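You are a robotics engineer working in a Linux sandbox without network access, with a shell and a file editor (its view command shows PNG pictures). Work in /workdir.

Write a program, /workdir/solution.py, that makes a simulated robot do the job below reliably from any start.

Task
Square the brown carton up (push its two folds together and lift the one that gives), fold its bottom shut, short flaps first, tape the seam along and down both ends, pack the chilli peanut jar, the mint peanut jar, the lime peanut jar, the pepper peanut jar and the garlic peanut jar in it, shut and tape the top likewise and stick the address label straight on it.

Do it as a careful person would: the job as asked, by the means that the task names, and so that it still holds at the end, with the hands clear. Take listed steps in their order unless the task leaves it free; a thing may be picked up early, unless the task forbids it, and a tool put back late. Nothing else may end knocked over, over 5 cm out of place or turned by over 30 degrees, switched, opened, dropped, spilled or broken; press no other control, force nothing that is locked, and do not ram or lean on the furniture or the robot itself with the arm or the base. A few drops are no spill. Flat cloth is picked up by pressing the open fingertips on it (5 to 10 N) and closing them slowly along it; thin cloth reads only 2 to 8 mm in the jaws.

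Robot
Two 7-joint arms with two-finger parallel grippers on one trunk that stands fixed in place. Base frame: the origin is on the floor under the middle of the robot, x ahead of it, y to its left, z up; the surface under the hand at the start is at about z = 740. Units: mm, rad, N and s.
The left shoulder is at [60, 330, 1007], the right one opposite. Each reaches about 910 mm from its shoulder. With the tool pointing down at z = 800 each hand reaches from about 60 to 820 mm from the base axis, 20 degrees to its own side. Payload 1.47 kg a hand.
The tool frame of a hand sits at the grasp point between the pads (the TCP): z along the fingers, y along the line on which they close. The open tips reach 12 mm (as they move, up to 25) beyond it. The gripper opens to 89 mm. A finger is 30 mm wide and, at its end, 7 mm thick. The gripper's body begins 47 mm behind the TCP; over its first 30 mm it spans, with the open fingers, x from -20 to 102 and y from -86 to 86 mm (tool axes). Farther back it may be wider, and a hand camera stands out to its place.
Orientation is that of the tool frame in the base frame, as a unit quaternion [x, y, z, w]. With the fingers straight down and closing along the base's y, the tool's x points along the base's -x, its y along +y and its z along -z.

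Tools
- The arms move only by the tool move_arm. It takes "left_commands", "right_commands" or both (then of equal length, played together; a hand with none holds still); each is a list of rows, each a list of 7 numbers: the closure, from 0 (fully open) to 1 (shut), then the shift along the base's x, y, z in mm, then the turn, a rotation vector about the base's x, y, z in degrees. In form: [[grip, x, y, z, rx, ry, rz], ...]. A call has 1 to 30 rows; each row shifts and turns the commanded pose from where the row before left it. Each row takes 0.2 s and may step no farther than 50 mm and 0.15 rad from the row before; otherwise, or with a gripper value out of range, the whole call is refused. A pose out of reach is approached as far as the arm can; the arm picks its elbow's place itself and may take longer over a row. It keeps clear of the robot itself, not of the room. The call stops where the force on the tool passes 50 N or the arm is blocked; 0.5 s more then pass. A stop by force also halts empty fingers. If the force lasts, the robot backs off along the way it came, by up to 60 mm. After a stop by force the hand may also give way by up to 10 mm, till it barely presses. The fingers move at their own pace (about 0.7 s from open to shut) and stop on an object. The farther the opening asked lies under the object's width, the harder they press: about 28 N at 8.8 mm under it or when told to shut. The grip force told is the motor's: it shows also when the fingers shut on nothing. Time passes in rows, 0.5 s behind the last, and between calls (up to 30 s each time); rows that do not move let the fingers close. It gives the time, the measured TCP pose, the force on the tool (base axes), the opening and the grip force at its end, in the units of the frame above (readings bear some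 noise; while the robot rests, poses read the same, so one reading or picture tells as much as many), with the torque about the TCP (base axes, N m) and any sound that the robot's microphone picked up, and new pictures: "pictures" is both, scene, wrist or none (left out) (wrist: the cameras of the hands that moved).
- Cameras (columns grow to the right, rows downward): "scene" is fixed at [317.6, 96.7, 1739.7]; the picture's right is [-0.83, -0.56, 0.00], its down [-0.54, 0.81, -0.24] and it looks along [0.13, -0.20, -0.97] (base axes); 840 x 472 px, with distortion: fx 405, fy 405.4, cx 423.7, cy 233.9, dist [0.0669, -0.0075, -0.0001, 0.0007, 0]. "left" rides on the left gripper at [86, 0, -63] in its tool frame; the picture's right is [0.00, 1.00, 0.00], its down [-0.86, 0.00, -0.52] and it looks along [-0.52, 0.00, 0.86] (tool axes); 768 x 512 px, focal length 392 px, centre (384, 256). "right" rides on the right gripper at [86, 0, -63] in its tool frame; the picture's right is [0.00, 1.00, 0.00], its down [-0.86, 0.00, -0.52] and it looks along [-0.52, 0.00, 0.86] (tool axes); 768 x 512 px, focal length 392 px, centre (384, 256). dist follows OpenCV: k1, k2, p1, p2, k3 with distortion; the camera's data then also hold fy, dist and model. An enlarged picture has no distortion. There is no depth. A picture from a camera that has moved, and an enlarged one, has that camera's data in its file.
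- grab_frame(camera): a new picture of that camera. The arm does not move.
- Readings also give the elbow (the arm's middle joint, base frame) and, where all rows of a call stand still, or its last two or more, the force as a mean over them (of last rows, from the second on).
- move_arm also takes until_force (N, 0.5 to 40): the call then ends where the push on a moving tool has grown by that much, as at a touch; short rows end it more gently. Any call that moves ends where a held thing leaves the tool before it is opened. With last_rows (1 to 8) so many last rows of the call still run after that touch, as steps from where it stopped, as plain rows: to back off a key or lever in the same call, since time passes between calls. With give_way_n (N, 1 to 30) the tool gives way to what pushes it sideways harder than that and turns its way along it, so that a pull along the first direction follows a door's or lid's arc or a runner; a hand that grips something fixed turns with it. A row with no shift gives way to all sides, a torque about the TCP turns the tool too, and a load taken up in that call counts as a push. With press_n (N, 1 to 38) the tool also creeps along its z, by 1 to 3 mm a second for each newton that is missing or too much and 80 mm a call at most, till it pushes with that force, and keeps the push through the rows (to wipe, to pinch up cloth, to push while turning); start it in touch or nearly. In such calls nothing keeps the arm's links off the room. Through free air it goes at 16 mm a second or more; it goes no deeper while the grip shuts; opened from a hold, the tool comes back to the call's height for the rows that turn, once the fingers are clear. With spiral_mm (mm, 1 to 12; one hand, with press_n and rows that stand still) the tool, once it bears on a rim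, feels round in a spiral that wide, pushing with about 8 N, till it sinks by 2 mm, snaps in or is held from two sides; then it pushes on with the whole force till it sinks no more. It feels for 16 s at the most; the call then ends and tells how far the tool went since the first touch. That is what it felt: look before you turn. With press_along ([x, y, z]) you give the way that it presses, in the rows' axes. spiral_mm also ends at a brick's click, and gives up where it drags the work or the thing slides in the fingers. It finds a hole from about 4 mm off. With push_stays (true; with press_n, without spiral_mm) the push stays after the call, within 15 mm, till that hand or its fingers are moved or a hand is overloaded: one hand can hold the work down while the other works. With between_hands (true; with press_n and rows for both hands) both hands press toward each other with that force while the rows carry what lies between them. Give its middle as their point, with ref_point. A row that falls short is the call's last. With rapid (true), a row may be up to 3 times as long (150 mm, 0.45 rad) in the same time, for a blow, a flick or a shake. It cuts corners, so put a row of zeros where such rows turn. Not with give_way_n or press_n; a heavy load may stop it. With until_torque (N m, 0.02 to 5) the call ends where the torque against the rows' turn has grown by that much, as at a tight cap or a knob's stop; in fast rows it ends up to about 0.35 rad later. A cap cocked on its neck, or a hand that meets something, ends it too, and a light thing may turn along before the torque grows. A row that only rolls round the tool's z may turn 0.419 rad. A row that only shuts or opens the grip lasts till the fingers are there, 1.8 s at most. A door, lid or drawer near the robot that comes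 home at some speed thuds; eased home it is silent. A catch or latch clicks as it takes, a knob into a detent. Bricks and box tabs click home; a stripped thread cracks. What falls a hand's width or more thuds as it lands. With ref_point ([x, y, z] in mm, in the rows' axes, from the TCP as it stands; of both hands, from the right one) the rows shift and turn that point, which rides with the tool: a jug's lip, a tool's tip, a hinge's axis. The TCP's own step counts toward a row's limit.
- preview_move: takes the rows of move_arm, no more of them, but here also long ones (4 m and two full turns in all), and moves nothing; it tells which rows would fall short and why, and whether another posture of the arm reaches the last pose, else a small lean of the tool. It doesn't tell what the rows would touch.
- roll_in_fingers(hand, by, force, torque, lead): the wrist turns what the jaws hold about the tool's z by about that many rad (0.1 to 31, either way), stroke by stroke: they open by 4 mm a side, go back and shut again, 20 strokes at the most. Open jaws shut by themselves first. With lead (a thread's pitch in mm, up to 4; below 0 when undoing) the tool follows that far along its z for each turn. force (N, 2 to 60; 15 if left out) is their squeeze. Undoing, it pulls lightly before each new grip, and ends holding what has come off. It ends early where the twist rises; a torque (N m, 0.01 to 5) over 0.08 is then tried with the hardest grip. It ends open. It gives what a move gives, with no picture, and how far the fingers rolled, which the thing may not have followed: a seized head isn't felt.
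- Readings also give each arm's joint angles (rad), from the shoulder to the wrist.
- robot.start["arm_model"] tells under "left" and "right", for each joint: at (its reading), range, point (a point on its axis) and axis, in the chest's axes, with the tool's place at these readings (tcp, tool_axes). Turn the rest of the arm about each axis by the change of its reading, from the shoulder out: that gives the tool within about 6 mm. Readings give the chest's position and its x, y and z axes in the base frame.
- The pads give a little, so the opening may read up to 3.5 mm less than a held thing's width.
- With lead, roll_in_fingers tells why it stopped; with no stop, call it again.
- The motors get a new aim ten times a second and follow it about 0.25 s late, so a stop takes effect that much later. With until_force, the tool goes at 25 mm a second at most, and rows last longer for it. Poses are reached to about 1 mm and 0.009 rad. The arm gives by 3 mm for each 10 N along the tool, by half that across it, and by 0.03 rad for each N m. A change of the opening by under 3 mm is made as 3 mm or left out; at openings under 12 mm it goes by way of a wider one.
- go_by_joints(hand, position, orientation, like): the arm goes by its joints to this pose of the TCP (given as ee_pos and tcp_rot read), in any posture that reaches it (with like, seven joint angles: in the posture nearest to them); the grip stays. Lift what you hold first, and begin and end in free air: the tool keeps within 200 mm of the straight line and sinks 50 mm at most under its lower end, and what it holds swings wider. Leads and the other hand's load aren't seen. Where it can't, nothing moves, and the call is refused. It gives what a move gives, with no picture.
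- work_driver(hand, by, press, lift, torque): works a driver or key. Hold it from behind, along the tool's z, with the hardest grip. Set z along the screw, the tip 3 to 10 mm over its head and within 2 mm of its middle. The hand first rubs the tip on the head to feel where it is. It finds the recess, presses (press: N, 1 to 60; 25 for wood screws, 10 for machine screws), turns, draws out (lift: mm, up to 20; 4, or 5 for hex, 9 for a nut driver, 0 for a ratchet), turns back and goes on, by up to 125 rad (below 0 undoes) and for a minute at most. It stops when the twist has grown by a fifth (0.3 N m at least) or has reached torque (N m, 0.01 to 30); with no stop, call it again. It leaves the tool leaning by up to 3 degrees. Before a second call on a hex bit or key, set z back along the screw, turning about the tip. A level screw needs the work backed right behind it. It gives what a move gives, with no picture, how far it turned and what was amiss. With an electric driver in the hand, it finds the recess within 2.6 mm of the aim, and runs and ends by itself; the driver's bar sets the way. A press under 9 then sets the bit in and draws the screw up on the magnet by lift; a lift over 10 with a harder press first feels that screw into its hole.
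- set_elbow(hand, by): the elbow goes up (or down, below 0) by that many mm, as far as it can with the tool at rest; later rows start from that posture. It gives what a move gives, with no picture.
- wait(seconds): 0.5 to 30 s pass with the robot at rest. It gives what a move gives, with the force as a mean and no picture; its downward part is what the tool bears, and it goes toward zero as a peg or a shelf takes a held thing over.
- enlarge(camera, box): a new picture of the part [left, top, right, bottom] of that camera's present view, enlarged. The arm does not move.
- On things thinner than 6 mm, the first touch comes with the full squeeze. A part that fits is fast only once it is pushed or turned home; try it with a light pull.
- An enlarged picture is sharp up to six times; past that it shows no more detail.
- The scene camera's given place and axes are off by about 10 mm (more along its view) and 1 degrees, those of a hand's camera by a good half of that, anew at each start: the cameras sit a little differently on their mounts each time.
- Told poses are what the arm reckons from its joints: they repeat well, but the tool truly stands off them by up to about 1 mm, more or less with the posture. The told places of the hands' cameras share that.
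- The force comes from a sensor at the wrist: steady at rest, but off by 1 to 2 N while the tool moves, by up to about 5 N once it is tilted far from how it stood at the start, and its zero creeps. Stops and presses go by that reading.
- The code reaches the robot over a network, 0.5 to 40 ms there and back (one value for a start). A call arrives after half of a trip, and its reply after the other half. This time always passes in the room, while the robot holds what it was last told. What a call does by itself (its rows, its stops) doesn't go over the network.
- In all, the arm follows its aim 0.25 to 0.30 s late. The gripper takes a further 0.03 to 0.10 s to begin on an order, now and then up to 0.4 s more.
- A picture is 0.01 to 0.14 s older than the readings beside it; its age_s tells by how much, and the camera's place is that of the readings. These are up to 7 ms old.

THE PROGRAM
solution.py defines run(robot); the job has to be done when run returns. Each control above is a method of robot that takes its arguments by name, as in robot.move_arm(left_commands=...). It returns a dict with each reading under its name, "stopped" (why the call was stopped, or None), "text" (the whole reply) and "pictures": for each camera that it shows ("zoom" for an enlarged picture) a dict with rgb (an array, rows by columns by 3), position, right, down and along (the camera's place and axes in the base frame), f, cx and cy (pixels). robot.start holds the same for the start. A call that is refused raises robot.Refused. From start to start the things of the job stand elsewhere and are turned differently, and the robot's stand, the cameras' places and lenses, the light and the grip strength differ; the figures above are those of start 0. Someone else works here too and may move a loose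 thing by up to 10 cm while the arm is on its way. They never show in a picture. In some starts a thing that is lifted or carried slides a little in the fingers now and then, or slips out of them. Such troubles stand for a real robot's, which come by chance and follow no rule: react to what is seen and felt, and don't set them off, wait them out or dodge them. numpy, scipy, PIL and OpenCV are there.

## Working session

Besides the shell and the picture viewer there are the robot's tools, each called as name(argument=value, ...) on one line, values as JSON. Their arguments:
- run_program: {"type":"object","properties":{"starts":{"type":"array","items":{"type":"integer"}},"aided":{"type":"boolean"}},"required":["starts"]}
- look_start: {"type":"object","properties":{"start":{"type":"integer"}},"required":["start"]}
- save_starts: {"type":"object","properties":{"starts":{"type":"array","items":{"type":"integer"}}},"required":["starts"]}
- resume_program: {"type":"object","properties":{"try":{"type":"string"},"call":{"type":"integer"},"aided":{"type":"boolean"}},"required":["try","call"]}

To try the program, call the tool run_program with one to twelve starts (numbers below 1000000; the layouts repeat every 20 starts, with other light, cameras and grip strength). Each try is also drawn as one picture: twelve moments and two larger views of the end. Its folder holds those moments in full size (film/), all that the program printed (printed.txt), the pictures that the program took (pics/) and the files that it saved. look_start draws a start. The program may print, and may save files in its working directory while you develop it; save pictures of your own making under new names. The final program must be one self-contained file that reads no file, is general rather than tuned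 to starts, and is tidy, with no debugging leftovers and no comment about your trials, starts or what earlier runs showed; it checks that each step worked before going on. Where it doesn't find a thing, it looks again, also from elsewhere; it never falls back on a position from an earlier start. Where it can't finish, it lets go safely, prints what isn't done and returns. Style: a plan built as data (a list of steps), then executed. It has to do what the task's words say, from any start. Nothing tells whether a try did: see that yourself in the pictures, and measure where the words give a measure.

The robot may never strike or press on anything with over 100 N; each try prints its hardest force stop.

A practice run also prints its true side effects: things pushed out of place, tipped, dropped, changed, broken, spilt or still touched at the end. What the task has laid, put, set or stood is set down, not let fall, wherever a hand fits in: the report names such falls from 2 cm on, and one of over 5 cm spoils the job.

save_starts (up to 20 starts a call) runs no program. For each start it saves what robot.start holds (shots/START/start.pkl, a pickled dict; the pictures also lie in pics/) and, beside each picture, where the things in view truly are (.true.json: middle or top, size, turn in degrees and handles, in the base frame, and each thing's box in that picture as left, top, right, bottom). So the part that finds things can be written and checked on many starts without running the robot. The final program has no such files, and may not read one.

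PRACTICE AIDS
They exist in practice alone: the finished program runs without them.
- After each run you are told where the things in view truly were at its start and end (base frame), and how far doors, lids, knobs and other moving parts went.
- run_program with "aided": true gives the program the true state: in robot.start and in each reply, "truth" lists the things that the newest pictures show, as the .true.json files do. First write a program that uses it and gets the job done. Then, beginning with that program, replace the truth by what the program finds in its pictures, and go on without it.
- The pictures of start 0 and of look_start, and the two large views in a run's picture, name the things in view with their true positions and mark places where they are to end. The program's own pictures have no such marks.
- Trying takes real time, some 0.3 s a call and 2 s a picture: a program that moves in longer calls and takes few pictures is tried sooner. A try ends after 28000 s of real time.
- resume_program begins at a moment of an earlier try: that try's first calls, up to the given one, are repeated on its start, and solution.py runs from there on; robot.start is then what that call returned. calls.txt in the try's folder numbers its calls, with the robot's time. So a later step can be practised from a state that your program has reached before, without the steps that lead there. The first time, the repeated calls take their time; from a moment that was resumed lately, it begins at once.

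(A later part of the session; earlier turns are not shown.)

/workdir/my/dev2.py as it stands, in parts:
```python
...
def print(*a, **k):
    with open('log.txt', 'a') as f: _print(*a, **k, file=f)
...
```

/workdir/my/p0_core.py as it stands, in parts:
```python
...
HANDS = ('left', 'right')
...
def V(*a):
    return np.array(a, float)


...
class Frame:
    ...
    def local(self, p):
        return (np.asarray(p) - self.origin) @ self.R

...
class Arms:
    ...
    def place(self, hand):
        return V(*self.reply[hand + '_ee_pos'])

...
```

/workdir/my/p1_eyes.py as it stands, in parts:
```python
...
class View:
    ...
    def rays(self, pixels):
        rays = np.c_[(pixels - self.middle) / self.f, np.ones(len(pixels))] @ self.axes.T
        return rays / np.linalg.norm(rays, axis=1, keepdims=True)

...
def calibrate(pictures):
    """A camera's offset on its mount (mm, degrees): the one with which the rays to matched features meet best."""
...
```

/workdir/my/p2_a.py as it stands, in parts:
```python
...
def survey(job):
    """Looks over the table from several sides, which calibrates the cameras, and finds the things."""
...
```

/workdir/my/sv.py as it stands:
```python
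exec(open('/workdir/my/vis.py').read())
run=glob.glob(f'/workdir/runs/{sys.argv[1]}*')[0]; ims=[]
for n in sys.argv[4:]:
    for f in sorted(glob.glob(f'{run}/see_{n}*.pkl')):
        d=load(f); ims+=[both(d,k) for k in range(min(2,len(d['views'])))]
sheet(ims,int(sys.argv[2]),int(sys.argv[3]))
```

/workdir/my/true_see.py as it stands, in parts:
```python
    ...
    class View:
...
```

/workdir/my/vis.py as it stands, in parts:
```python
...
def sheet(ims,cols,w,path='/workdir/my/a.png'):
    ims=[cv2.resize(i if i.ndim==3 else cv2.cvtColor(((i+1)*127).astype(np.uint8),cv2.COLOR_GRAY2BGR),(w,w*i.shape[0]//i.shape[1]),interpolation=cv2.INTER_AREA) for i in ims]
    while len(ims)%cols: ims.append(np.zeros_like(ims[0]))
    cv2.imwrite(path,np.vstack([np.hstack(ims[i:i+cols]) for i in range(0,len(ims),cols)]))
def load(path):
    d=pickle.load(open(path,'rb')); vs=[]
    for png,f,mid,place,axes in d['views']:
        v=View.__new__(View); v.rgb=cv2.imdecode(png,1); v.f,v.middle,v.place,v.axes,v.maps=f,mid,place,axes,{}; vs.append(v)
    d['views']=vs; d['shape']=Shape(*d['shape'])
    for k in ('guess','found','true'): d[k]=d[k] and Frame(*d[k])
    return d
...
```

```bash
cd /workdir; cat my/fake.py; cat my/seat.py; ls runs | tail -8; cat runs/058_start16/log.txt | cut -c1-200; ls runs/058_start16
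```

```text
"""dry run: python3 my/fake.py TRY CALL  (kinematics only)"""
import sys,json,pickle,os; sys.path.insert(0,'/workdir/my')
from kin import *
H=('left','right')
def state(tr,call):
    if call==0:
        s=pickle.load(open(f'/workdir/shots/{tr}/start.pkl','rb')); return s
    d=f'/workdir/runs/{tr}'; S=[json.loads(l) for l in open(d+'/states.jsonl')]
    n=len([l for l in open(d+'/calls.txt') if l.strip() and l.split()[0].isdigit()])
    return S[call-(n-len(S))-1]
class Refused(Exception): pass
class Fake:
    Refused=Refused
    def __init__(s,st,verbose=True):
        s.start=dict(st,text=''); s.q={h:np.array(st[h+'_joint angles']) for h in H}
        s.p={h:(np.array(st[h+'_ee_pos']),Rot.from_quat(st[h+'_tcp_rot']).as_matrix()) for h in H}; s.w={h:st[h+'_grip_width'] for h in H}; s.n=0; s.t=0; s.extra={}; s.trace=[]; s.rec=[]; s.warn=0
    def reply(s,text=''):
        r={'stopped':None,'text':text,'truth':[],'pictures':{'left':0,'right':0},'time':s.t}
        for h in H:
            r[h+'_ee_pos']=list(s.p[h][0]); r[h+'_tcp_rot']=list(Rot.from_matrix(s.p[h][1]).as_quat()); r[h+'_contact_force']=[0,0,0]; r[h+'_wrist_torque']=[0,0,0]; r[h+'_grip_width']=s.w[h]; r[h+'_finger_force']=0; r[h+'_joint angles']=list(s.q[h])
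        return r
    def move_arm(s,left_commands=None,right_commands=None,**kw):
        s.n+=1; C={h:c for h,c in zip(H,(left_commands,right_commands)) if c}; W={}
        def note(k,v,info=''):
            if k not in W or v<W[k][0]: W[k]=(round(float(v),2),info)
        for i in range(len(list(C.values())[0])):
            s.t+=0.2
            for h,c in C.items():
                row=c[i]; p,R=s.p[h]; p=p+np.array(row[1:4]); R=Rot.from_rotvec(np.radians(row[4:7])).as_matrix()@R; s.p[h]=(p,R); s.w[h]=89*(1-row[0])
                q,e=ik(h,p,R,s.q[h])
                if e>1: note(h+' UNREACHABLE',-e,f'row {i} {np.round(p)} q{np.round(q,2)}')
                if np.abs(q-s.q[h]).max()>0.6: note(h+' jump',-np.abs(q-s.q[h]).max(),f'row {i}')
                s.q[h]=q
                if q[3]<0.75: note(h+' stretched',q[3],f'row {i} {np.round(p)}')
                m=np.minimum(q-LO,HI-q)
                if m.min()<0.1: note(h+' limit',m.min(),f'j{m.argmin()+1} row {i}')
                for k,(d,l) in clear(h,q,s.w[h],extra=s.extra).items():
                    if d<(12 if l<8 else 1) and not (k=='table' and l==8): note(f'{h} {k}',d,f'link {l} row {i}')
                d=self_clear(h,q,s.w[h])
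                if d<15: note(h+' self',d,f'row {i}')
            s.rec.append((s.n,{h:s.p[h]+(s.w[h],) for h in H}))
            d=pair_clear(s.q['left'],s.q['right'],s.w['left'],s.w['right'])
            if d[0]<(25 if min(d[1:])>=7 else 55): note('pair',d[0],f'links {d[1:]} row {i}')
        s.t+=0.5; s.trace.append({h:s.q[h].copy() for h in H})
        W={k:v for k,v in W.items() if not (k=='right gun')}; s.warn+=bool(W)
        if W and s.warn<=12: sys.stdout.write(f'call {s.n}: '+'; '.join(f'{k} {v[0]} {v[1]}' for k,v in W.items())+'\n')
        return s.reply()
    def go_by_joints(s,hand,position,orientation,like=None):
        s.n+=1; h=hand; p=np.array(position); R=Rot.from_quat(orientation).as_matrix()
        q,e=ik(h,p,R,like if like is not None else s.q[h],it=150); W=[]
        if e>1: W.append(f'UNREACHABLE {e:.0f}')
        if like is not None and np.abs(q-like).max()>0.7: W.append(f'far from like {np.round(q,2).tolist()}')
        q0=s.q[h]; p0=s.p[h][0]; worst={}
        for t in np.linspace(0,1,15):
            s.q[h]=q0+(q-q0)*t; a=fk(h,s.q[h])[0]
            v={k:d for k,(d,l) in clear(h,s.q[h],s.w[h],extra=s.extra).items()}; v['self']=self_clear(h,s.q[h],s.w[h])-10; v['pair']=pair_clear(s.q['left'],s.q['right'],s.w['left'],s.w['right'])[0]-35
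            v['line']=200-np.linalg.norm(a-(p0+(p-p0)*np.clip((a-p0)@(p-p0)/max(1,(p-p0)@(p-p0)),0,1))); v['sink']=a[2]-min(p0[2],p[2])+60
            for k,d in v.items(): worst[k]=min(worst.get(k,1e9),d)
        W+=[f'{k} {d:.0f}' for k,d in worst.items() if d<20]
        s.p[h]=(p,R); s.t+=3; s.rec.append((s.n,{h:s.p[h]+(s.w[h],) for h in H})); s.trace.append({h:s.q[h].copy() for h in H})
        if W: sys.stdout.write(f'call {s.n} swing {h}: '+'; '.join(W)+'\n')
        return s.reply()
    def __getattr__(s,name):
        def f(**kw): s.n+=1; s.trace.append({h:s.q[h].copy() for h in H}); return s.reply()
        return f
if __name__=='__main__':
    os.makedirs('/tmp/dry',exist_ok=True); src=open('/workdir/solution.py').read(); os.chdir('/tmp/dry'); open('log.txt','w'); g={'DRY':True,'TRY':sys.argv[1]}; exec(src,g)
    f=Fake(state(sys.argv[1],int(sys.argv[2]))); g['FAKE']=f; g['run'](f); pickle.dump(f.rec,open('/tmp/dry/rows.pkl','wb')); print(*[l for l in open('log.txt') if l.startswith(('FAIL',))],sep='',end=''); print('dry ok',f.n,'calls',round(f.t),'s',{h:np.round(f.q[h],2) for h in H})
    if len(sys.argv)>3:
        ims=[view([caps(h,f.trace[int(k)-1][h],f.w[h]) for h in H],list(WORLD.values())[:5]+g.get('BOXES',[]),0.33) for k in sys.argv[3:]]
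        cv2.imwrite('/workdir/my/a.png',np.vstack(ims))
import json,sys,numpy as np,glob
from scipy.spatial.transform import Rotation as Rot
np.set_printoptions(precision=1,suppress=True)
RG=Rot.from_euler('y',-37.3,degrees=True).as_matrix()@np.diag([-1.,1,-1]); GP=np.array([41.3,-.3,-3])
for r in sys.argv[1:]:
    last=None
    for l in open(glob.glob(f'/workdir/runs/{r}_*')[0]+'/states.jsonl'):
        d=json.loads(l)
        if 'right_grip_width' not in d: continue
        for t in d.get('truth') or []:
            if t['name']=='red tape gun' and d['right_grip_width']>15 and d['right_grip_width']<40:
                R=Rot.from_quat(d['right_tcp_rot']).as_matrix(); p=np.array(d['right_ee_pos']); m=RG@(R.T@(np.array(t['centre'])-p))+GP; h=RG@(R.T@(np.array(t['handles'][0])-p))+GP
                if last is None or np.abs(m-last).max()>1.8: print(r,d['n'],'mid',m,'handle',h, d['right_grip_width'],np.array(d['right_contact_force'])); last=m
054_start15
055_start15
056_start15
057_start0
057_start10
057_start15
057_start7
058_start16
   mount [1.23, -3.78, 8.83, 0.06, -0.01, -0.18] 138
   mount [-2.75, -2.41, 6.41, 0.05, -1.02, -0.32] 170
[5] see flat carton [ 476.2 -125.6  740. ] 0.4 fit 0.99 moved 15 err [ 1.2 -0.6  0. ] 0.4 1.9s
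[5] see tape gun [ 411.1 -552.9  769. ] 0.0 fit 0.83 moved 13 err [ 0.1 -0.9  0. ] 0.0 2.5s
[5] see address label [668.1  83.9 815. ] 0.1 fit 0.73 moved 27 err [-0.9 -1.1  0. ] 0.1 1.2s
[5] see chilli jar [374.1 163.6 750. ] 0.0 fit 0.91 moved 92 err [ 1.1 -2.4  0. ] 0.0 0.6s
[5] see mint jar [419.8  72.4 750. ] 0.0 fit 0.76 moved 70 err [ 0.8 -1.6  0. ] 0.0 0.7s
[5] see lime jar [464.6 164.1 750. ] 0.0 fit 0.80 moved 34 err [-0.4 -1.9  0. ] 0.0 0.7s
[5] see pepper jar [511.   72.1 750. ] 0.0 fit 0.51 moved 77 err [-0.  -1.9  0. ] 0.0 0.7s
[5] see garlic jar [556.2 164.2 750. ] 0.0 fit 0.92 moved 102 err [-0.8 -1.8  0. ] 0.0 0.7s
== survey 5 t 9
   q [0.57, 0.39, -0.27, 1.3, 0.14, 1.38, -0.4] [0.44, 0.29, -0.85, 1.57, 0.61, 1.36, -1.55]
   swing left [0.56, 0.3, 0.2, 1.59, -0.22, 1.4, 0.82] [0.56, 0.3, 0.2, 1.59, -0.21, 1.41, 0.82]
   swing right [0.17, -0.17, -0.28, 2.19, -0.41, 1.11, 1.63] [0.18, -0.17, -0.3, 2.19, -0.41, 1.11, 1.63]
[12] see flat carton [ 476.4 -122.5  740. ] 0.9 fit 0.79 moved 3 err [1.4 2.5 0. ] 0.9 0.6s
[16] squeeze 7.0 l p[  1.3 118.3  26.3] F[-1.   9.7  1.9] w0.0 r p[  -0.5 -312.7   32.3] F[ -0.3 -11.2   2.7] w0.0
[17] squeeze 11.0 l p[  1.5 118.   26.3] F[-3.  16.3  5.3] w0.0 r p[  -0.6 -312.4   32.3] F[ -1.1 -17.9   4.2] w0.0
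[26] along -1.9 l p[  0.5  28.3 256.6] F[-1.6  1.1  5.2] w0.0 r p[   0.8 -193.8   29. ] F[-0.4 -2.4  3.7] w0.0
   [29 move_arm] stopped in row 4 (right hand): touch
== open_carton 39 t 72
   q [0.5, 0.21, 0.21, 1.67, -0.07, 1.29, 0.74] [-0.12, -0.17, 0.24, 2.19, 0.66, 1.13, 1.38]
[45] half 94.0 l p[ -4.4 121.2   5.8] F[-0.1  4.8  0.8] w0.0 r p[  -5.5 -121.3    6.8] F[-0.  -4.9 -0.7] w0.0
[46] half 92.9 l p[ -4.  121.6   5.8] F[0.1 6.3 1. ] w0.0 r p[  -5.8 -120.5    6.7] F[-0.2 -6.2 -0.7] w0.0
[48] down l p[  8.3 121.5   4.6] F[ 0.3  5.8 -1.1] w0.0 r p[   6.8 -119.     5.6] F[-0.2 -5.7 -0.5] w0.0
== stand_carton 50 t 99
   q [0.2, 0.23, 0.09, 1.68, 1.0, 1.3, -0.44] [-0.22, -0.46, -0.28, 2.37, 0.88, 1.36, -0.5]
   swing left [0.22, 0.16, 0.69, 1.53, 0.22, 1.28, -1.03] [0.21, 0.16, 0.7, 1.53, 0.23, 1.28, -1.03]
   swing right [0.13, 0.25, 0.05, 1.3, 0.11, 1.53, -1.08] [0.09, 0.25, 0.1, 1.31, 0.1, 1.52, -1.07]
[56] see carton [ 490.5 -174.6  933.5] -16.4 fit 0.55 moved 5 err [ 2.2 -4.7  0. ] -2.4 0.6s
[58] pinched l p[-116.7   -0.2   75.5] F[-0.6 -0.4  0.1] w3.7 r p[117.6  -0.5  75.9] F[ 0.1 -0.1 -0.1] w3.7
[59] drawn l p[-116.1   -0.1   76. ] F[-0.4 -0.4 -0.5] w3.7 r p[118.3  -0.3  75.7] F[-0.5  0.  -0.3] w3.7
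[63] see carton [ 511.7 -147.   933.5] -41.6 fit 0.53 moved 2 err [-0.6 -3.7  0. ] -2.6 0.4s
== carry_carton 63 t 114
   q [0.11, 0.27, 0.67, 1.43, 0.22, 1.49, -1.55] [0.14, 0.15, 0.02, 1.5, 0.09, 1.38, -0.7]
   swing right [0.09, 0.32, 0.06, 1.17, -0.02, 1.64, 2.44] [0.05, 0.33, 0.12, 1.17, -0.04, 1.65, 2.46]
[68] short l p[-88.9   9.7  72.4] F[-6.2  0.3  3.7] w0.0 r p[ 80.8 -14.2  76.1] F[ 5.7 -0.7  3.6] w0.0
[69] short l p[-66.6  13.9  44.4] F[-7.   3.8 18.6] w0.0 r p[ 61.7 -24.1  47.5] F[ 3.8 -4.1 21.3] w0.0
[70] spread l p[-66.9  11.4  27.1] F[-0.6  1.1  3.4] w0.0 r p[  2.5 -21.7  25.4] F[ 1.6 -0.3  4. ] w72.9
[72] left long l p[-71.2  49.5  48.1] F[-2.1 -0.1  8.5] w0.0 r p[  1.  -21.4  25.5] F[-0.3  0.6  3.8] w70.3
[74] right long l p[-69.4  52.5  33.2] F[1.2 3.6 7.9] w0.0 r p[ 50.7 -42.7  37.8] F[ 0.2 -2.9  4.5] w0.0
[78] held l p[-68.   -0.9  28. ] F[-6.9  1.3 16.6] w0.0 r p[ 50.8 -41.7  34.1] F[ 0.6 -1.   6.3] w0.0
[79] right off l p[-68.1  -1.9  28.1] F[-6.9  0.1 16.6] w0.0 r p[  79.5 -151.3  173.3] F[-0.1  0.3 -0.1] w0.0
== fold_flaps 79 t 154
   q [0.34, 0.25, 0.54, 1.87, -0.22, 0.79, -1.32] [-0.04, -0.32, -0.14, 2.05, 0.42, 1.35, 2.0]
   swing right [-0.35, -0.27, -0.22, 2.44, 0.29, 0.64, 2.36] [-0.33, -0.28, -0.25, 2.44, 0.27, 0.63, 2.37]
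[83] see tape gun [ 415.2 -553.3  769. ] 0.8 fit 0.98 moved 4 err [ 4.2 -1.3  0. ] 0.8 0.8s
[88] gun r p[ 459.7 -553.   829.5] F[-0.1 -0.  -4.1] w21.8
== take_gun 90 t 178
   q [0.34, 0.25, 0.54, 1.87, -0.22, 0.79, -1.32] [0.02, 0.59, -0.58, 1.11, 1.32, 1.65, -1.04]
[92] see carton [ 509.8 -158.   933.5] -43.1 fit 0.90 moved 11 err [ 3. -6.  0.] -2.1 0.1s
[94] see roller [ 507.5 -221.3  972.5] -43.1 fit 0.00 moved 48  0.1s
   roller 0.0 aside -47.9 longer -0.5
[97] at -56 felt 1.9 longer 0.0 [-2.  0.  0.] [1.9 0.2 0.1] 21.8 left [-8.7 -0.1 19.3]
[98] at -56 felt 4.4 longer 0.0 [-5.5  0.   0. ] [4.4 0.4 0.3] 21.8 left [-8.8 -0.1 19.5]
[99] at -25 felt 5.5 longer 0.0 [-7.4  0.   0. ] [ 5.5  0.  -0.4] 21.8 left [-9.3  0.  19.9]
[100] at -3 felt 1.8 longer 0.0 [-8.  0.  0.] [ 1.8 -0.5  2.6] 21.8 left [-8.1 -0.  19. ]
[101] at -3 felt 3.1 longer 0.0 [-11.5   0.    0. ] [3.1 0.3 5.2] 21.8 left [-8.4 -0.1 19.2]
[102] at -3 felt 6.7 longer 0.0 [-15.   0.   0.] [6.7 0.5 6.4] 21.8 left [-8.5 -0.2 19.4]
[105] at 109 felt 0.3 longer 0.0 [-14.1   0.    0. ] [-0.1  0.1  0.3] 21.8 left [-8.3 -0.2 19.3]
[106] at 109 felt 0.3 longer -2.1 [-14.1   0.    0. ] [0.1 0.  0.3] 21.8 left [-8.3 -0.1 19.3]
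[107] at 109 felt 0.1 longer -4.2 [-14.1   0.    0. ] [ 0.4 -0.1  0.1] 21.8 left [-8.1 -0.2 19.2]
[108] at 109 felt 0.4 longer -6.4 [-14.1   0.    0. ] [-0.   0.2  0.4] 21.8 left [-8.1 -0.3 19.2]
[109] at 109 felt 3.8 longer -8.5 [-14.1   0.    0. ] [0.5 0.5 3.8] 21.8 left [-8.  -0.1 19.1]
[110] at 80 felt 7.7 longer -8.8 [-14.1   0.    0. ] [ 0.6 -0.2  7.7] 21.8 left [-7.7 -0.1 19. ]
[111] at 45 felt 7.6 longer -8.3 [-14.1   0.    0. ] [ 1.  -0.2  7.6] 21.8 left [-7.6 -0.1 18.9]
[117] at 0 felt 7.1 longer -7.7 [-14.1   0.    0. ] [0.4 0.4 7.1] 21.8 left [-7.   0.8 20.6]
[118] at -50 felt 3.1 longer -7.4 [-14.1   0.    0. ] [ 0.  -0.3  3.1] 21.8 left [-6.8  0.7 20.4]
[119] at -50 felt 6.5 longer -9.1 [-14.1   0.    0. ] [-0.2  0.7  6.5] 21.8 left [-6.8  0.7 20.4]
[120] at -80 felt 6.0 longer -9.2 [-14.1   0.    0. ] [0.4 0.6 6. ] 21.8 left [-6.8  0.8 20.6]
[121] at -105 felt 7.3 longer -9.4 [-14.1   0.    0. ] [-0.4 -0.2  7.3] 21.8 left [-6.5  0.9 20.2]
[124] at -4 felt 5.0 longer -9.0 [-14.1   0.    0. ] [-5.   0.2  0.7] 21.8 left [-4.5  0.7 20.1]
[125] at -24 felt 5.3 longer -9.0 [-14.1   0.   -0.8] [-5.3 -0.2  0.3] 21.8 left [-4.3  0.7 20. ]
[126] at -50 felt 5.4 longer -9.0 [-14.1   0.   -1.4] [-5.4 -0.3  0.7] 21.8 left [-4.2  0.7 19.9]
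[128] cut 47 r p[-237.9    2.3  103.7] F[-5.1 -0.3 -0.1] w22.6
[129] cut 44 r p[-229.2    2.3  110.8] F[-5.3  0.5  1. ] w21.8
[130] cut 41 r p[-223.2    2.4  115.9] F[-8.6  1.1  1.1] w21.8
[131] cut 38 r p[-215.1    3.   121.1] F[-11.2   1.    1.5] w21.8
[133] cut 47 r p[-234.     1.7  105.5] F[ 0. -0. -0.] w21.8
[134] cut 44 r p[-226.2    1.2  111.5] F[ 0.  -0.  -0.1] w21.8
[135] cut 41 r p[-219.2    1.5  117.5] F[-3.9 -0.1  0.7] w21.8
[136] cut 38 r p[-214.9    3.2  124.3] F[-10.4   0.6   1.1] w21.8
FAILED the tape is not cut
[136]  l p[534.2 -80.9 965.4] F[ 5.  -4.  16.8] w0.0 r p[ 355.2   -8.8 1057.8] F[-7.2  7.6  1.1] w21.8
   q [0.06, 0.78, 0.65, 1.22, 0.3, 1.38, -1.81] [0.12, -0.87, 0.88, 2.81, 0.23, 0.03, -0.26]
   [137] carton [584, -78, 886] yaw 141 tilt 90 in [524, -154, 931]  Bb=54 Fb=90 Lb=90 Rb=90 Rt=1 Bw=88 Rw=92
calls.txt
film
film.png
job_39.txt
job_5.txt
job_50.txt
job_63.txt
job_79.txt
job_90.txt
log.txt
pics
printed.txt
see_005_address.pkl
see_005_chilli.pkl
see_005_flat.pkl
see_005_garlic.pkl
see_005_lime.pkl
see_005_mint.pkl
see_005_pepper.pkl
see_005_tape.pkl
see_012_flat.pkl
see_056_carton.pkl
see_063_carton.pkl
see_083_tape.pkl
see_092_carton.pkl
see_094_roller.pkl
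solution.py
states.jsonl
```

```bash
cd /workdir; python3 my/sv.py 058 2 768 092 094 083 063; ls runs/058_start16/pics
```

```text
000_left.json
000_left.png
000_right.json
000_right.png
000_scene.json
000_scene.png
001_left.json
001_left.png
001_right.json
001_right.png
002_left.json
002_left.png
002_right.json
002_right.png
003_left.json
003_left.png
003_right.json
003_right.png
004_left.json
004_left.png
004_right.json
004_right.png
006_left.json
006_left.png
006_right.json
006_right.png
014_left.json
014_left.png
015_right.json
015_right.png
070_left.json
070_left.png
071_right.json
071_right.png
078_left.json
078_left.png
079_right.json
079_right.png
104_right.json
104_right.png
115_left.json
115_left.png
117_left.json
117_left.png
166_scene.json
166_scene.png
```

View /workdir/my/a.png

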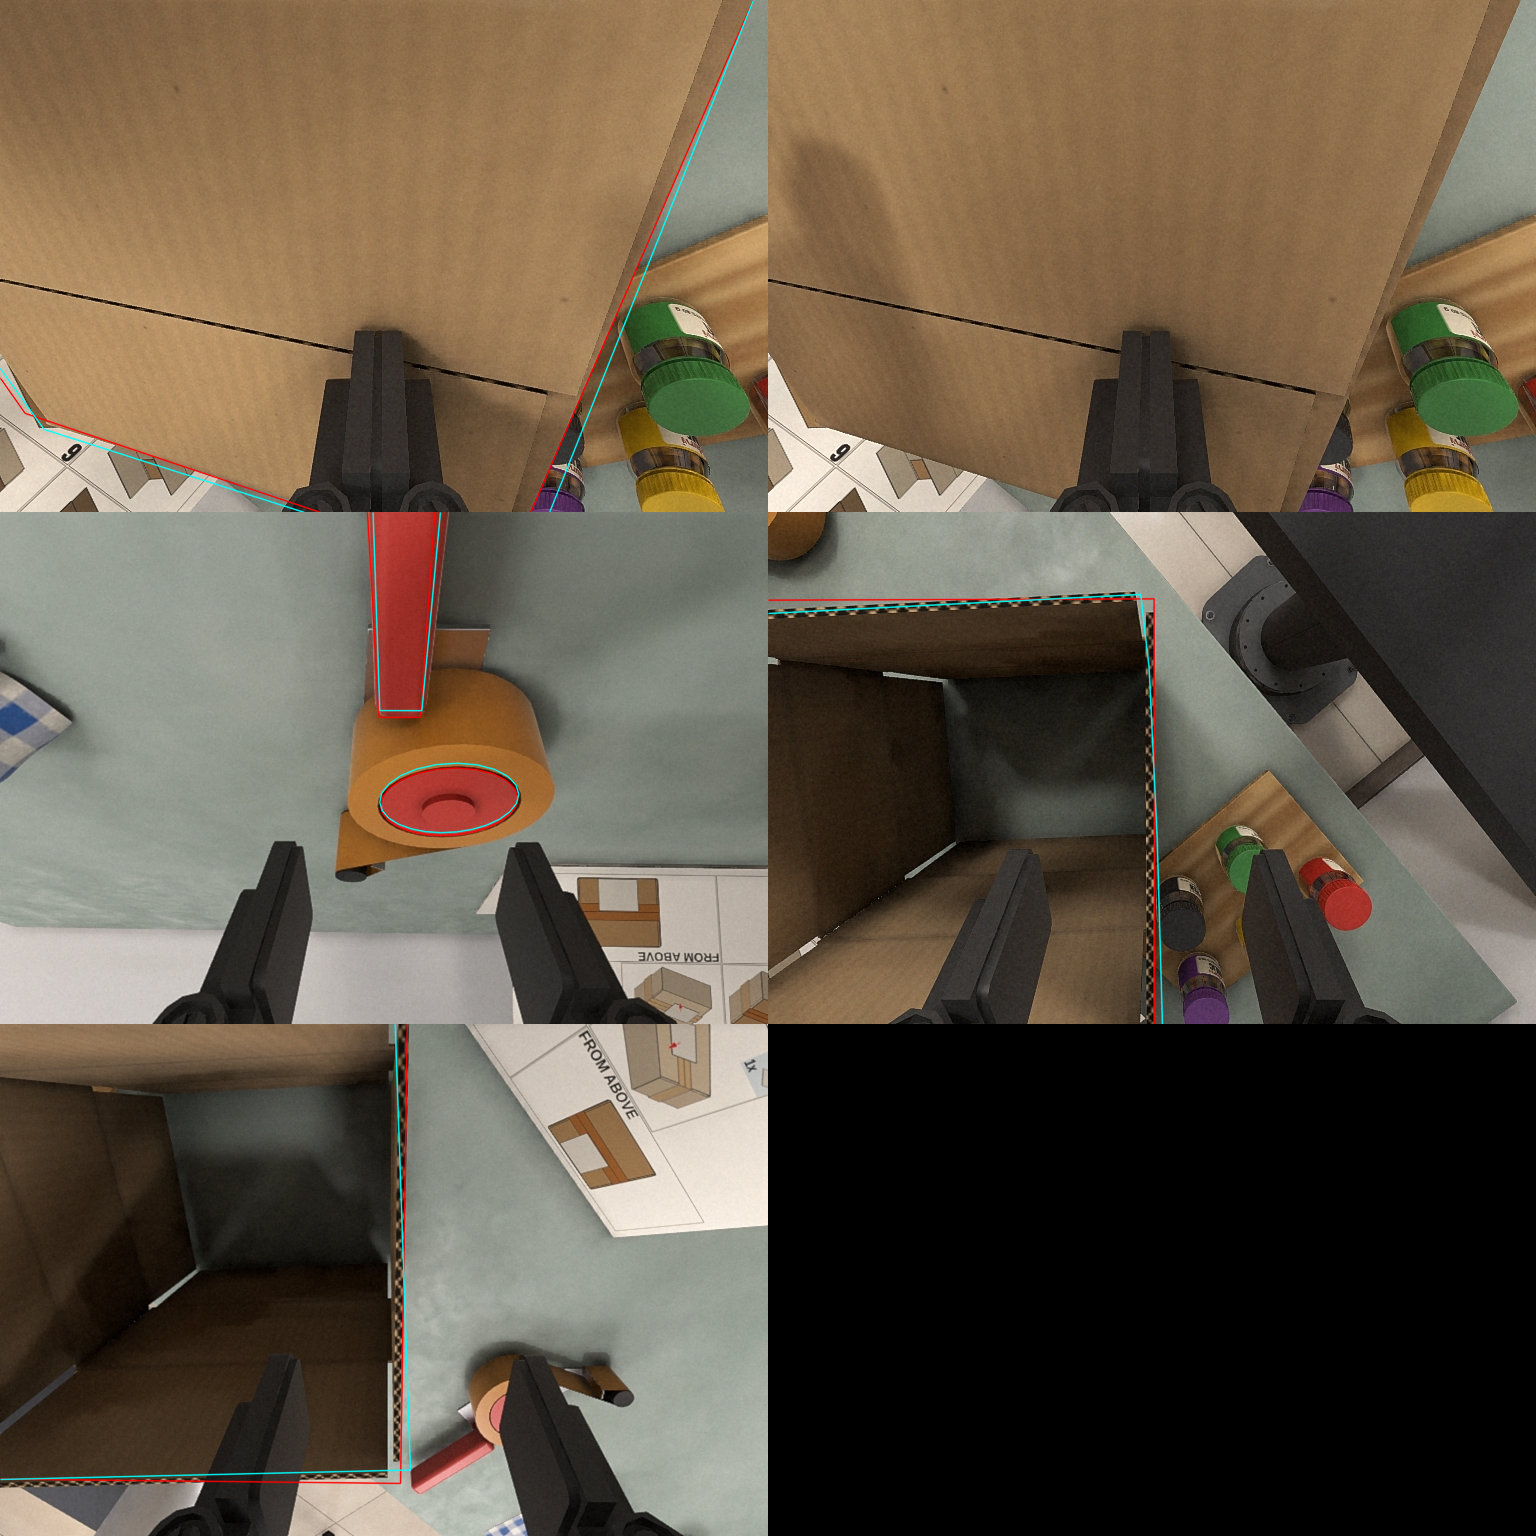

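```bash
cd /workdir; python3 my/seat.py 056 058; cat > /tmp/s1.py <<'E'
exec(open('/workdir/my/vis.py').read())
d=load('/workdir/runs/058_start16/see_092_carton.pkl'); v=d['views'][0]
def onz(px,z): r=v.rays(np.array(px,float)); return v.place+r*((z-v.place[2])/r[:,2:])
for z in (937,939):
    P=onz([[0,281],[350,352],[547,393],[577,396],[722,0],[750,0],[583,396],[535,510],[42,427]],z)
    print(d['found'].local(P)); print(d['true'].local(P))
print(d['found'].origin,d['found'].yaw,d['true'].origin,d['true'].yaw,d['guess'].origin,d['guess'].yaw, d['guess'].local(v.place))
E
python3 /tmp/s1.py; tail -30 runs/058_start16/printed.txt | cut -c1-250; grep -o '"heard": "[^"]*"' runs/058_start16/states.jsonl | sort | uniq -c
```

```text
056 6 mid [89.3 16.5  7.4] handle [ -2.2  -0.1 -14.4] 21.9 [ 0.8 -1.1 -0.1]
056 7 mid [93.9 17.2  0.7] handle [0.5 0.5 0. ] 21.9 [ 0.4 -0.6 -4.2]
056 22 mid [93.7 19.5  1.4] handle [ 0.3 -0.4 -0.4] 22.8 [ 5.5 -4.4 -3.3]
056 27 mid [94.1 17.6  1.3] handle [1.1 0.1 0.6] 21.9 [ 1.  -1.3 -3. ]
056 46 mid [97.7 17.2  1.4] handle [4.8 0.5 0. ] 21.9 [ 0.6 -0.8 -3.5]
058 87 mid [85.2 18.3  6.5] handle [ -6.5   1.3 -14.9] 21.8 [ 0.3 -0.2  2.5]
058 93 mid [86.  15.9  6. ] handle [ -6.1  -1.6 -14.5] 21.8 [-0.1  0.4 -4.2]
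058 99 mid [86.5 17.8  6.1] handle [ -3.6  -0.7 -13.9] 21.8 [ 3.9 -3.5 -4.6]
058 106 mid [85.3 15.9  6.5] handle [ -5.6  -1.  -15.5] 21.8 [-0.2  0.3 -4. ]
058 126 mid [83.4 15.7  7.2] handle [ -6.3  -0.9 -16.2] 21.8 [-4.4  3.8 -3.4]
[[  79.7    8.5    3.5]
 [ -58.8    3.     3.5]
 [-112.1    1.2    3.5]
 [-118.8   -0.1    3.5]
 [-116.   -82.7    3.5]
 [-119.3  -82.7    3.5]
 [-120.1   -0.6    3.5]
 [-120.7   53.9    3.5]
 [ 116.4  111.     3.5]]
[[  82.9   -0.4    3.5]
 [ -55.7   -0.8    3.5]
 [-108.9   -0.6    3.5]
 [-115.8   -1.7    3.5]
 [-115.9  -84.3    3.5]
 [-119.3  -84.2    3.5]
 [-117.    -2.1    3.5]
 [-115.6   52.4    3.5]
 [ 123.5  100.6    3.5]]
[[  75.2    6.2    5.5]
 [ -59.6    0.8    5.5]
 [-111.4   -0.9    5.5]
 [-118.    -2.2    5.5]
 [-115.2  -82.6    5.5]
 [-118.5  -82.6    5.5]
 [-119.3   -2.7    5.5]
 [-119.8   50.4    5.5]
 [ 111.   106.     5.5]]
[[  78.4   -2.6    5.5]
 [ -56.5   -3.     5.5]
 [-108.4   -2.8    5.5]
 [-115.    -3.8    5.5]
 [-115.2  -84.2    5.5]
 [-118.5  -84.2    5.5]
 [-116.3   -4.2    5.5]
 [-114.8   48.9    5.5]
 [ 117.9   95.9    5.5]]
[ 509.8 -158.   933.5] -43.12508772186716 [ 511.5 -151.5  933.5] -40.99999999999999 [ 511.7 -147.   933.5] -41.59950049231764 [-84.6 -86.5  79.7]
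```

```bash
cd /workdir; cat runs/056_start15/log.txt | cut -c1-170; tail -20 runs/056_start15/printed.txt; ls runs/056_start15/pics
```

```text
   [1] carton [433, -225, 792] yaw 139 tilt 90  Fb=90 Bt=90 Ft=90 Lt=90 Rt=90 Bw=92 Lw=88 Rw=88
   true [ 496.4 -152.   792. ] -41.0 expected [ 510. -148.  838.] -42
   swing right [-0.38, -0.26, -0.19, 2.43, 0.3, 0.63, 2.35] [-0.31, -0.26, -0.25, 2.43, 0.27, 0.63, 2.38]
[7] gun r p[ 464.  -550.7  829.6] F[ 0.  -0.  -4.3] w21.9
== take_gun 9 t 546
   q [0.27, 0.42, 0.65, 1.98, -0.5, 0.61, -1.1] [-0.09, 0.85, -0.51, 1.11, 1.41, 1.67, -1.2]
   [13] carton [433, -225, 792] yaw 139 tilt 90  Fb=90 Bt=90 Ft=90 Lt=90 Rt=90 Bw=92 Lw=88 Rw=88
   [14 move_arm] heard: rip
[14] at -28 felt 3.6 longer 0.0 [0. 0. 0.] [ 3.6  0.2 -0. ] 21.9 left [ 0.5 -0.1 20.2]
[15] at -28 felt 5.1 longer 0.0 [-3.5  0.   0. ] [ 5.1 -0.1  0.3] 21.9 left [ 0.3 -0.3 20.2]
   [16 move_arm] heard: rip
[16] at -34 felt 6.3 longer 0.0 [-5.2  0.   0. ] [6.3 0.3 0.8] 22.5 left [ 0.3 -0.1 20.4]
[17] at -40 felt 6.5 longer 0.0 [-5.5  0.   0. ] [6.5 0.1 0.4] 22.5 left [ 0.6 -0.1 20.4]
   [18 move_arm] heard: snap, rip
[18] at -46 felt 5.9 longer 0.0 [-5.5  0.   0. ] [ 5.9 -0.1  0.4] 22.5 left [ 0.7 -0.5 19.7]
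[19] at -52 felt 6.6 longer 0.0 [-6.2  0.   0. ] [6.6 0.3 0.6] 22.5 left [ 1.  -0.5 19.8]
   [20 move_arm] heard: rip
[20] at -58 felt 5.9 longer 0.0 [-6.1  0.   0. ] [5.9 0.2 0.6] 22.5 left [ 0.6 -0.4 20.3]
[21] at -46 felt 5.8 longer 0.0 [-6.8  0.   0. ] [ 5.8  0.  -0.7] 22.5 left [ 0.6 -0.3 20.3]
   [22 move_arm] heard: snap, rip
[22] at -40 felt 6.3 longer 0.0 [-7.6  0.   0. ] [ 6.3 -0.1 -0.5] 22.8 left [ 0.3 -0.2 20.2]
[23] at -34 felt 6.5 longer 0.0 [-7.8  0.   0. ] [ 6.5  0.1 -0.6] 22.8 left [ 0.5 -0.1 20. ]
   [24 move_arm] heard: rip
[24] at -28 felt 6.3 longer 0.0 [-7.9  0.   0. ] [ 6.3  0.1 -0.3] 22.8 left [ 0.5 -0.4 20.3]
[25] at -15 felt 6.7 longer 0.0 [-8.2  0.   0. ] [ 6.7 -0.  -0.7] 22.8 left [ 0.5 -0.2 20. ]
   [26 move_arm] heard: rip
[26] at -2 felt 6.8 longer 0.0 [-8.  0.  0.] [6.8 0.2 0.1] 22.8 left [ 0.5 -0.4 20.1]
[27] hopped l p[-67.1 -12.8  30.1] F[ 0.5 -0.6 20.4] w0.0 r p[137.5   3.  220.8] F[ 0.9 -0.7 -0.2] w21.9
   [29 move_arm] heard: rip
[29] at 111 felt 6.5 longer 0.0 [-7.7  0.   0. ] [0.6 0.5 6.5] 21.9 left [ 1.2 -0.5 19.9]
[30] at 111 felt 7.0 longer 1.7 [-8.7  0.   0. ] [0.3 0.4 7. ] 21.9 left [ 1.4 -0.5 19.6]
   [31 move_arm] heard: rip
[31] at 80 felt 7.1 longer 2.0 [-8.9  0.   0. ] [0.9 0.1 7.1] 21.9 left [ 1.5 -0.5 19.5]
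   [32 move_arm] heard: rip
[32] at 45 felt 6.7 longer 2.3 [-9.1  0.   0. ] [1.  0.  6.7] 21.9 left [ 1.4 -0.5 19.7]
   [33] carton [433, -225, 792] yaw 139 tilt 90  Fb=90 Bt=90 Ft=90 Lt=90 Rt=90 Bw=92 Lw=88 Rw=88
[39] at 35 felt 4.9 longer 2.4 [-9.1 -8.   0. ] [ 0.5 -0.   4.9] 21.9 left [-6.8  0.3 19.3]
[43] at 25 felt 7.7 longer 1.6 [ -8.6 -13.    0. ] [ 1.1 -0.2  7.7] 21.9 left [-6.3  0.2 19.2]
[47] at 15 felt 7.9 longer 2.2 [ -9. -18.   0.] [0.8 0.1 7.9] 21.9 left [-6.2  0.2 19. ]
[51] at 5 felt 7.0 longer 2.9 [ -9.4 -23.    0. ] [ 1.1 -0.2  7. ] 21.9 left [-6.3  0.2 19.2]
[55] at -5 felt 6.8 longer 3.1 [ -9.6 -28.    0. ] [0.6 0.3 6.8] 21.9 left [-6.4  0.2 19.1]
[59] at -15 felt 8.1 longer 3.3 [ -9.7 -33.    0. ] [ 1.1 -0.   8.1] 21.9 left [-6.3  0.2 19.1]
   [63 move_arm] heard: snap, rip
[63] at -30 felt 7.6 longer 4.1 [-10.1   0.    0. ] [-0.3 -0.8  7.6] 21.9 left [-6.2  0.2 18.8]
   [64 move_arm] heard: rip
[64] at -50 felt 6.9 longer 4.6 [-10.5   0.    0. ] [0.3 0.5 6.9] 21.9 left [-6.1  0.1 19.1]
   [65 move_arm] heard: rip
[65] at -80 felt 7.1 longer 4.8 [-10.6   0.    0. ] [0.6 0.2 7.1] 21.9 left [-6.4  0.1 19.1]
   [66 move_arm] heard: rip
[66] at -111 felt -0.2 longer 5.1 [-10.8   0.    0. ] [ 0.4 -0.1 -0.2] 21.9 left [-6.3 -0.  19. ]
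[67] at -111 felt 1.2 longer 1.8 [-8.8  0.   0. ] [-2.7 -0.3  1.2] 21.9 left [-6.1 -0.1 19.2]
[68] at -111 felt 4.4 longer -0.9 [-7.2  0.   0. ] [-4.5 -0.5  4.4] 21.9 left [-6.1  0.  19.1]
[69] at -111 felt 5.8 longer -1.9 [-6.5  0.   0. ] [-4.9 -0.8  5.8] 21.9 left [-5.9 -0.  18.9]
[72] at -4 felt 3.2 longer -2.3 [-6.3  0.   0. ] [-3.2 -0.3  0.3] 21.9 left [-5.9 -0.1 18.9]
   [73 move_arm] heard: rip
[73] at -4 felt 5.1 longer -2.3 [-6.4  0.   0. ] [-5.1 -0.5  0.1] 22.5 left [-5.9 -0.1 18.7]
   [74 move_arm] heard: rip
[74] at -16 felt 6.0 longer -2.3 [-5.7  0.   0. ] [-6.  -0.1  0.6] 22.5 left [-5.7 -0.  18.8]
[75] at -28 felt 5.8 longer -2.3 [-5.5  0.   0. ] [-5.8 -0.3  1. ] 22.5 left [-5.9 -0.1 18.7]
   [76 move_arm] heard: rip
[76] at -34 felt 6.7 longer -2.3 [-5.1  0.   0. ] [-6.7 -0.1  0.6] 22.5 left [-5.7 -0.2 18.6]
[77] at -40 felt 6.0 longer -2.3 [-5.2  0.   0. ] [-6.   0.1  0.8] 22.5 left [-5.7 -0.2 18.8]
   [78 move_arm] heard: snap, rip
[78] at -46 felt 5.9 longer -2.3 [-5.  0.  0.] [-5.9 -0.1  0.6] 22.5 left [-5.7  0.1 18.9]
[79] at -52 felt 5.6 longer -2.3 [-4.7  0.   0. ] [-5.6  0.1  0.4] 22.5 left [-5.7 -0.  18.8]
   [80 move_arm] heard: rip
[80] at -58 felt 6.9 longer -2.3 [-4.2  0.   0. ] [-6.9 -0.1  1. ] 22.5 left [-5.6  0.  18.8]
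[81] gap 5 r p[-313.2    3.7   43.1] F[0.  0.2 0.2] w22.5
[82] gap 10 r p[-319.7    3.1   43.1] F[0.1 0.  0.3] w22.5
[83] gap 15 r p[-323.7    3.5   43.6] F[-0.1 -0.  -0.1] w22.5
[84] gap 20 r p[-328.5    2.9   43.2] F[-0.1  0.   0. ] w22.5
[85] gap 25 r p[-333.8    3.3   42.7] F[0.  0.  0.2] w22.5
[86] gap 30 r p[-338.6    3.3   43.2] F[-0.2 -0.   0.1] w22.5
[87] gap 40 r p[-349.     3.7   44. ] F[0.1 0.1 0.2] w22.5
   [88] carton [433, -225, 792] yaw 139 tilt 90  Fb=90 Bt=90 Ft=90 Lt=90 Rt=90 Bw=92 Lw=88 Rw=88
== test 88 t 641
   q [-0.15, 0.91, 0.92, 1.49, 0.06, 1.11, -1.76] [0.06, -1.71, 1.9, 2.57, 0.7, 0.39, -0.06]
328_scene.json
328_scene.png
340_scene.json
340_scene.png
360_scene.json
360_scene.png
367_left.json
367_left.png
371_left.json
371_left.png
375_left.json
375_left.png
379_left.json
379_left.png
383_left.json
383_left.png
387_left.json
387_left.png
417_left.json
417_left.png
```

```bash
cd /workdir; cat my/v1.py | head -30; cat > /tmp/s2.py <<'E'
exec(open('/workdir/my/vis.py').read())
ims=[]
for r in (0,7):
    d=pickle.load(open(f'/workdir/runs/057_start{r}/survey.pkl','rb'))
    print(type(d), len(d), type(d[0]) if not isinstance(d,dict) else d.keys())
E
python3 /tmp/s2.py; ls shots | wc -l
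```

```text
exec(open('/workdir/my/vis.py').read())
LIDS={'chilli':'red','mint':'green','lime':'yellow','pepper':'dark','garlic':'purple'}
FLAT=Shape([('brown',box((-146,146),(-305,115),(7,)))],20)
GUN=Shape([('red',box((-60,68),(-11,11),(-12,14))),('red',drum(130,27,33,(27,)))],12)
ims=[]
for d in sorted(glob.glob('/workdir/runs/057*')):
    P,T=pickle.load(open(d+'/survey.pkl','rb')); M={}
    for h in HANDS:
        t=time.time(); M[h],n=calibrate([p[h] for p in P]); print(d[-7:],h,np.round(M[h],2).tolist(),n,round(time.time()-t,1))
    for name,mm in (('raw',{h:np.zeros(6) for h in HANDS}),('cal',M)):
        W={h:[View(p[h],mm[h]) for p in P] for h in HANDS}
        o=[]
        for k in (0,1,2,3,4):
            e=[]
            for n,c in LIDS.items():
                S=Shape([(c,drum(0,0,26,(62,76)))],12); g=Frame((*T[n+' peanut jar']['centre'][:2],750),0)
                f,q=locate([W['left'][k]],S,g,12,0)
                if q>0.5: e.append(f.origin[:2]-g.origin[:2])
            o.append(f'{np.median(e,0)}±{np.std(e,0).max():.1f}({len(e)})' if e else '-')
        print('  ',name,*o)
    g=Frame((*T['brown carton']['centre'][:2],740),T['brown carton']['yaw']+90)
    t=time.time(); f,q=locate([W['right'][0],W['left'][0]],FLAT,Frame((475,-135,740),0),100,35); print('   flat',g.local(f.origin),round(f.yaw-g.yaw,1),round(q,2),round(time.time()-t,1))
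    ims+=[draw(W['right'][0],FLAT,f)]
    g=Frame(T['red tape gun']['handles'][0],T['red tape gun']['yaw'])
    for k in (2,3,4):
        t=time.time(); f,q=locate([W['right'][k]],GUN,Frame((400,-550,769),0),40,20); print('   gun',g.local(f.origin),round(f.yaw-g.yaw,1),round(q,2),round(time.time()-t,1))
    ims+=[draw(W['right'][3],GUN,g),W['right'][0].likeness('brown')]
sheet(ims,3,560)
<class 'tuple'> 2 <class 'list'>
<class 'tuple'> 2 <class 'list'>
20
```

```bash
cd /workdir; cat > /tmp/s2.py <<'E'
exec(open('/workdir/my/vis.py').read())
ims=[]
for r in (0,7):
    P,T=pickle.load(open(f'/workdir/runs/057_start{r}/survey.pkl','rb'))
    for h in HANDS:
        m=np.max([p[h]['rgb'] for p in P],0)[:,:,::-1]
        ims.append(cv2.resize(np.hstack([m[300:420,140:260],m[300:420,508:628]]),None,fx=3,fy=3,interpolation=cv2.INTER_NEAREST))
sheet(ims,2,720)
E
python3 /tmp/s2.py
```

```text
(no output)
```

View /workdir/my/a.png

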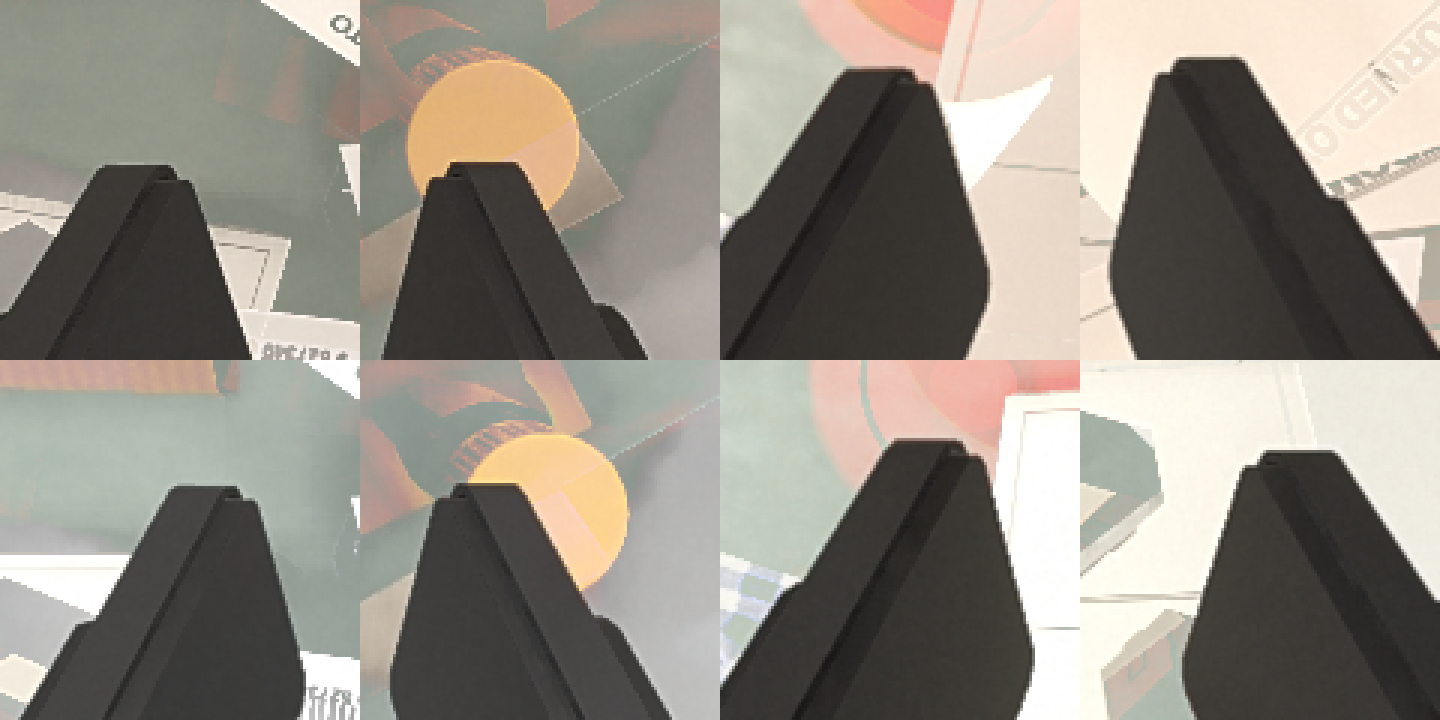

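```bash
cd /workdir; cat > /tmp/s2.py <<'E'
exec(open('/workdir/my/vis.py').read())
import json
def fingertips(pictures):
    grey = np.max([p['rgb'].mean(2) for p in pictures], 0)
    blobs = cv2.connectedComponents((grey < 1.6 * np.percentile(grey[-100:], 10)).astype(np.uint8))[1]
    found = []
    for side in (blobs[-1, :384], blobs[-1, 384:]):
        rows, columns = np.nonzero(blobs == np.bincount(side[side > 0]).argmax())
        top = np.sort(rows)[10]
        found.append((columns[rows == top + 1].mean(), top - 0.5))
    return V(*found)
def loadpics(run,h):
    out=[]
    for k in (1,2,3,4,6):
        j=json.load(open(f'{run}/pics/{k:03d}_{h}.json')); j={k:np.array(v) if isinstance(v,list) else v for k,v in j.items()}; j['rgb']=cv2.imread(f'{run}/pics/{k:03d}_{h}.png')[:,:,::-1].copy(); out.append(j)
    return out
CAM=np.array([[0,1,0],[-.856,0,-.517],[-.517,0,.856]]).T
A=[]
for r in (0,7,10,15,16):
    for h in HANDS:
        pics=[p[h] for p in pickle.load(open(f'/workdir/runs/057_start{r}/survey.pkl','rb'))[0]] if r!=16 else loadpics('/workdir/runs/058_start16',h)
        m=calibrate(pics); t=fingertips(pics)
        v=View(dict(pics[0],position=V(86,0,-63),right=CAM[:,0],down=CAM[:,1],along=CAM[:,2]),m)
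        d=v.rays(t); P=v.place+d*(15-v.place[0])/d[:,:1]; print(r,h,t.ravel(),P.ravel(),pics[0]['f']); A.append(P)
print(np.mean(A,0),np.std(A,0))
E
python3 /tmp/s2.py; cat runs/058_start16/pics/001_left.json
```

```text
   mount [3.84, -6.44, -3.32, -0.57, -0.13, 0.22] 142
0 left [185.  354.5 549.  353.5] [ 15.  -50.2  13.6  15.   48.2  13.5] 391.6
   mount [0.74, 3.92, -8.2, 0.14, 0.6, 0.51] 221
0 right [192.  323.5 551.  319.5] [ 15.  -51.3  12.   15.   48.6  12. ] 391.6
   mount [-0.25, -6.74, -10.36, -0.61, 0.2, 0.32] 168
7 left [208.  341.5 549.5 340.5] [ 15.  -51.7  16.7  15.   48.9  16.3] 391.6
   mount [-4.57, 2.58, -4.11, 0.17, -0.07, -0.33] 188
7 right [208.5 326.5 581.  330.5] [ 15.  -51.8  12.6  15.   48.3  11.9] 391.6
   mount [2.02, -0.04, 4.42, 0.15, -0.25, 0.06] 213
10 left [176.  344.5 573.5 345.5] [ 15.  -49.9  12.5  15.   48.3  12.2] 391.6
   mount [-4.6, 4.77, 7.91, 0.42, 0.17, 0.02] 208
10 right [191.  339.5 615.5 338.5] [ 15.  -48.7   9.2  15.   49.4   9.4] 391.6
   mount [-1.44, 2.53, 3.41, 0.23, -0.45, -0.41] 140
15 left [188.5 337.5 588.  340.5] [ 15.  -50.2  10.6  15.   48.1  10.8] 391.6
   mount [3.85, -6.84, -5.04, -0.7, -0.12, 0.21] 187
15 right [192.  352.5 554.  352.5] [ 15.  -49.3  13.9  15.   50.3  13.5] 391.6
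   mount [1.23, -3.78, 8.83, 0.06, -0.01, -0.18] 138
16 left [171.5 364.5 583.  365.5] [ 15.  -48.6  12.1  15.   48.3  12.2] 391.6
   mount [-2.75, -2.41, 6.41, 0.05, -1.02, -0.32] 170
16 right [203.5 356.5 614.  359.5] [ 15.  -47.9  11.6  15.   50.7  12. ] 391.6
[[ 15.  -50.   12.5]
 [ 15.   48.9  12.4]] [[0.  1.3 1.9]
 [0.  0.9 1.7]]
{"position": [304.9, 153.6, 1143.5], "right": [-0.0837, 0.9965, 0.0004], "down": [0.8544, 0.0716, 0.5145], "along": [0.5127, 0.0433, -0.8574], "f": 391.6, "cx": 384.0, "cy": 256.0, "age_s": 0.048}
```

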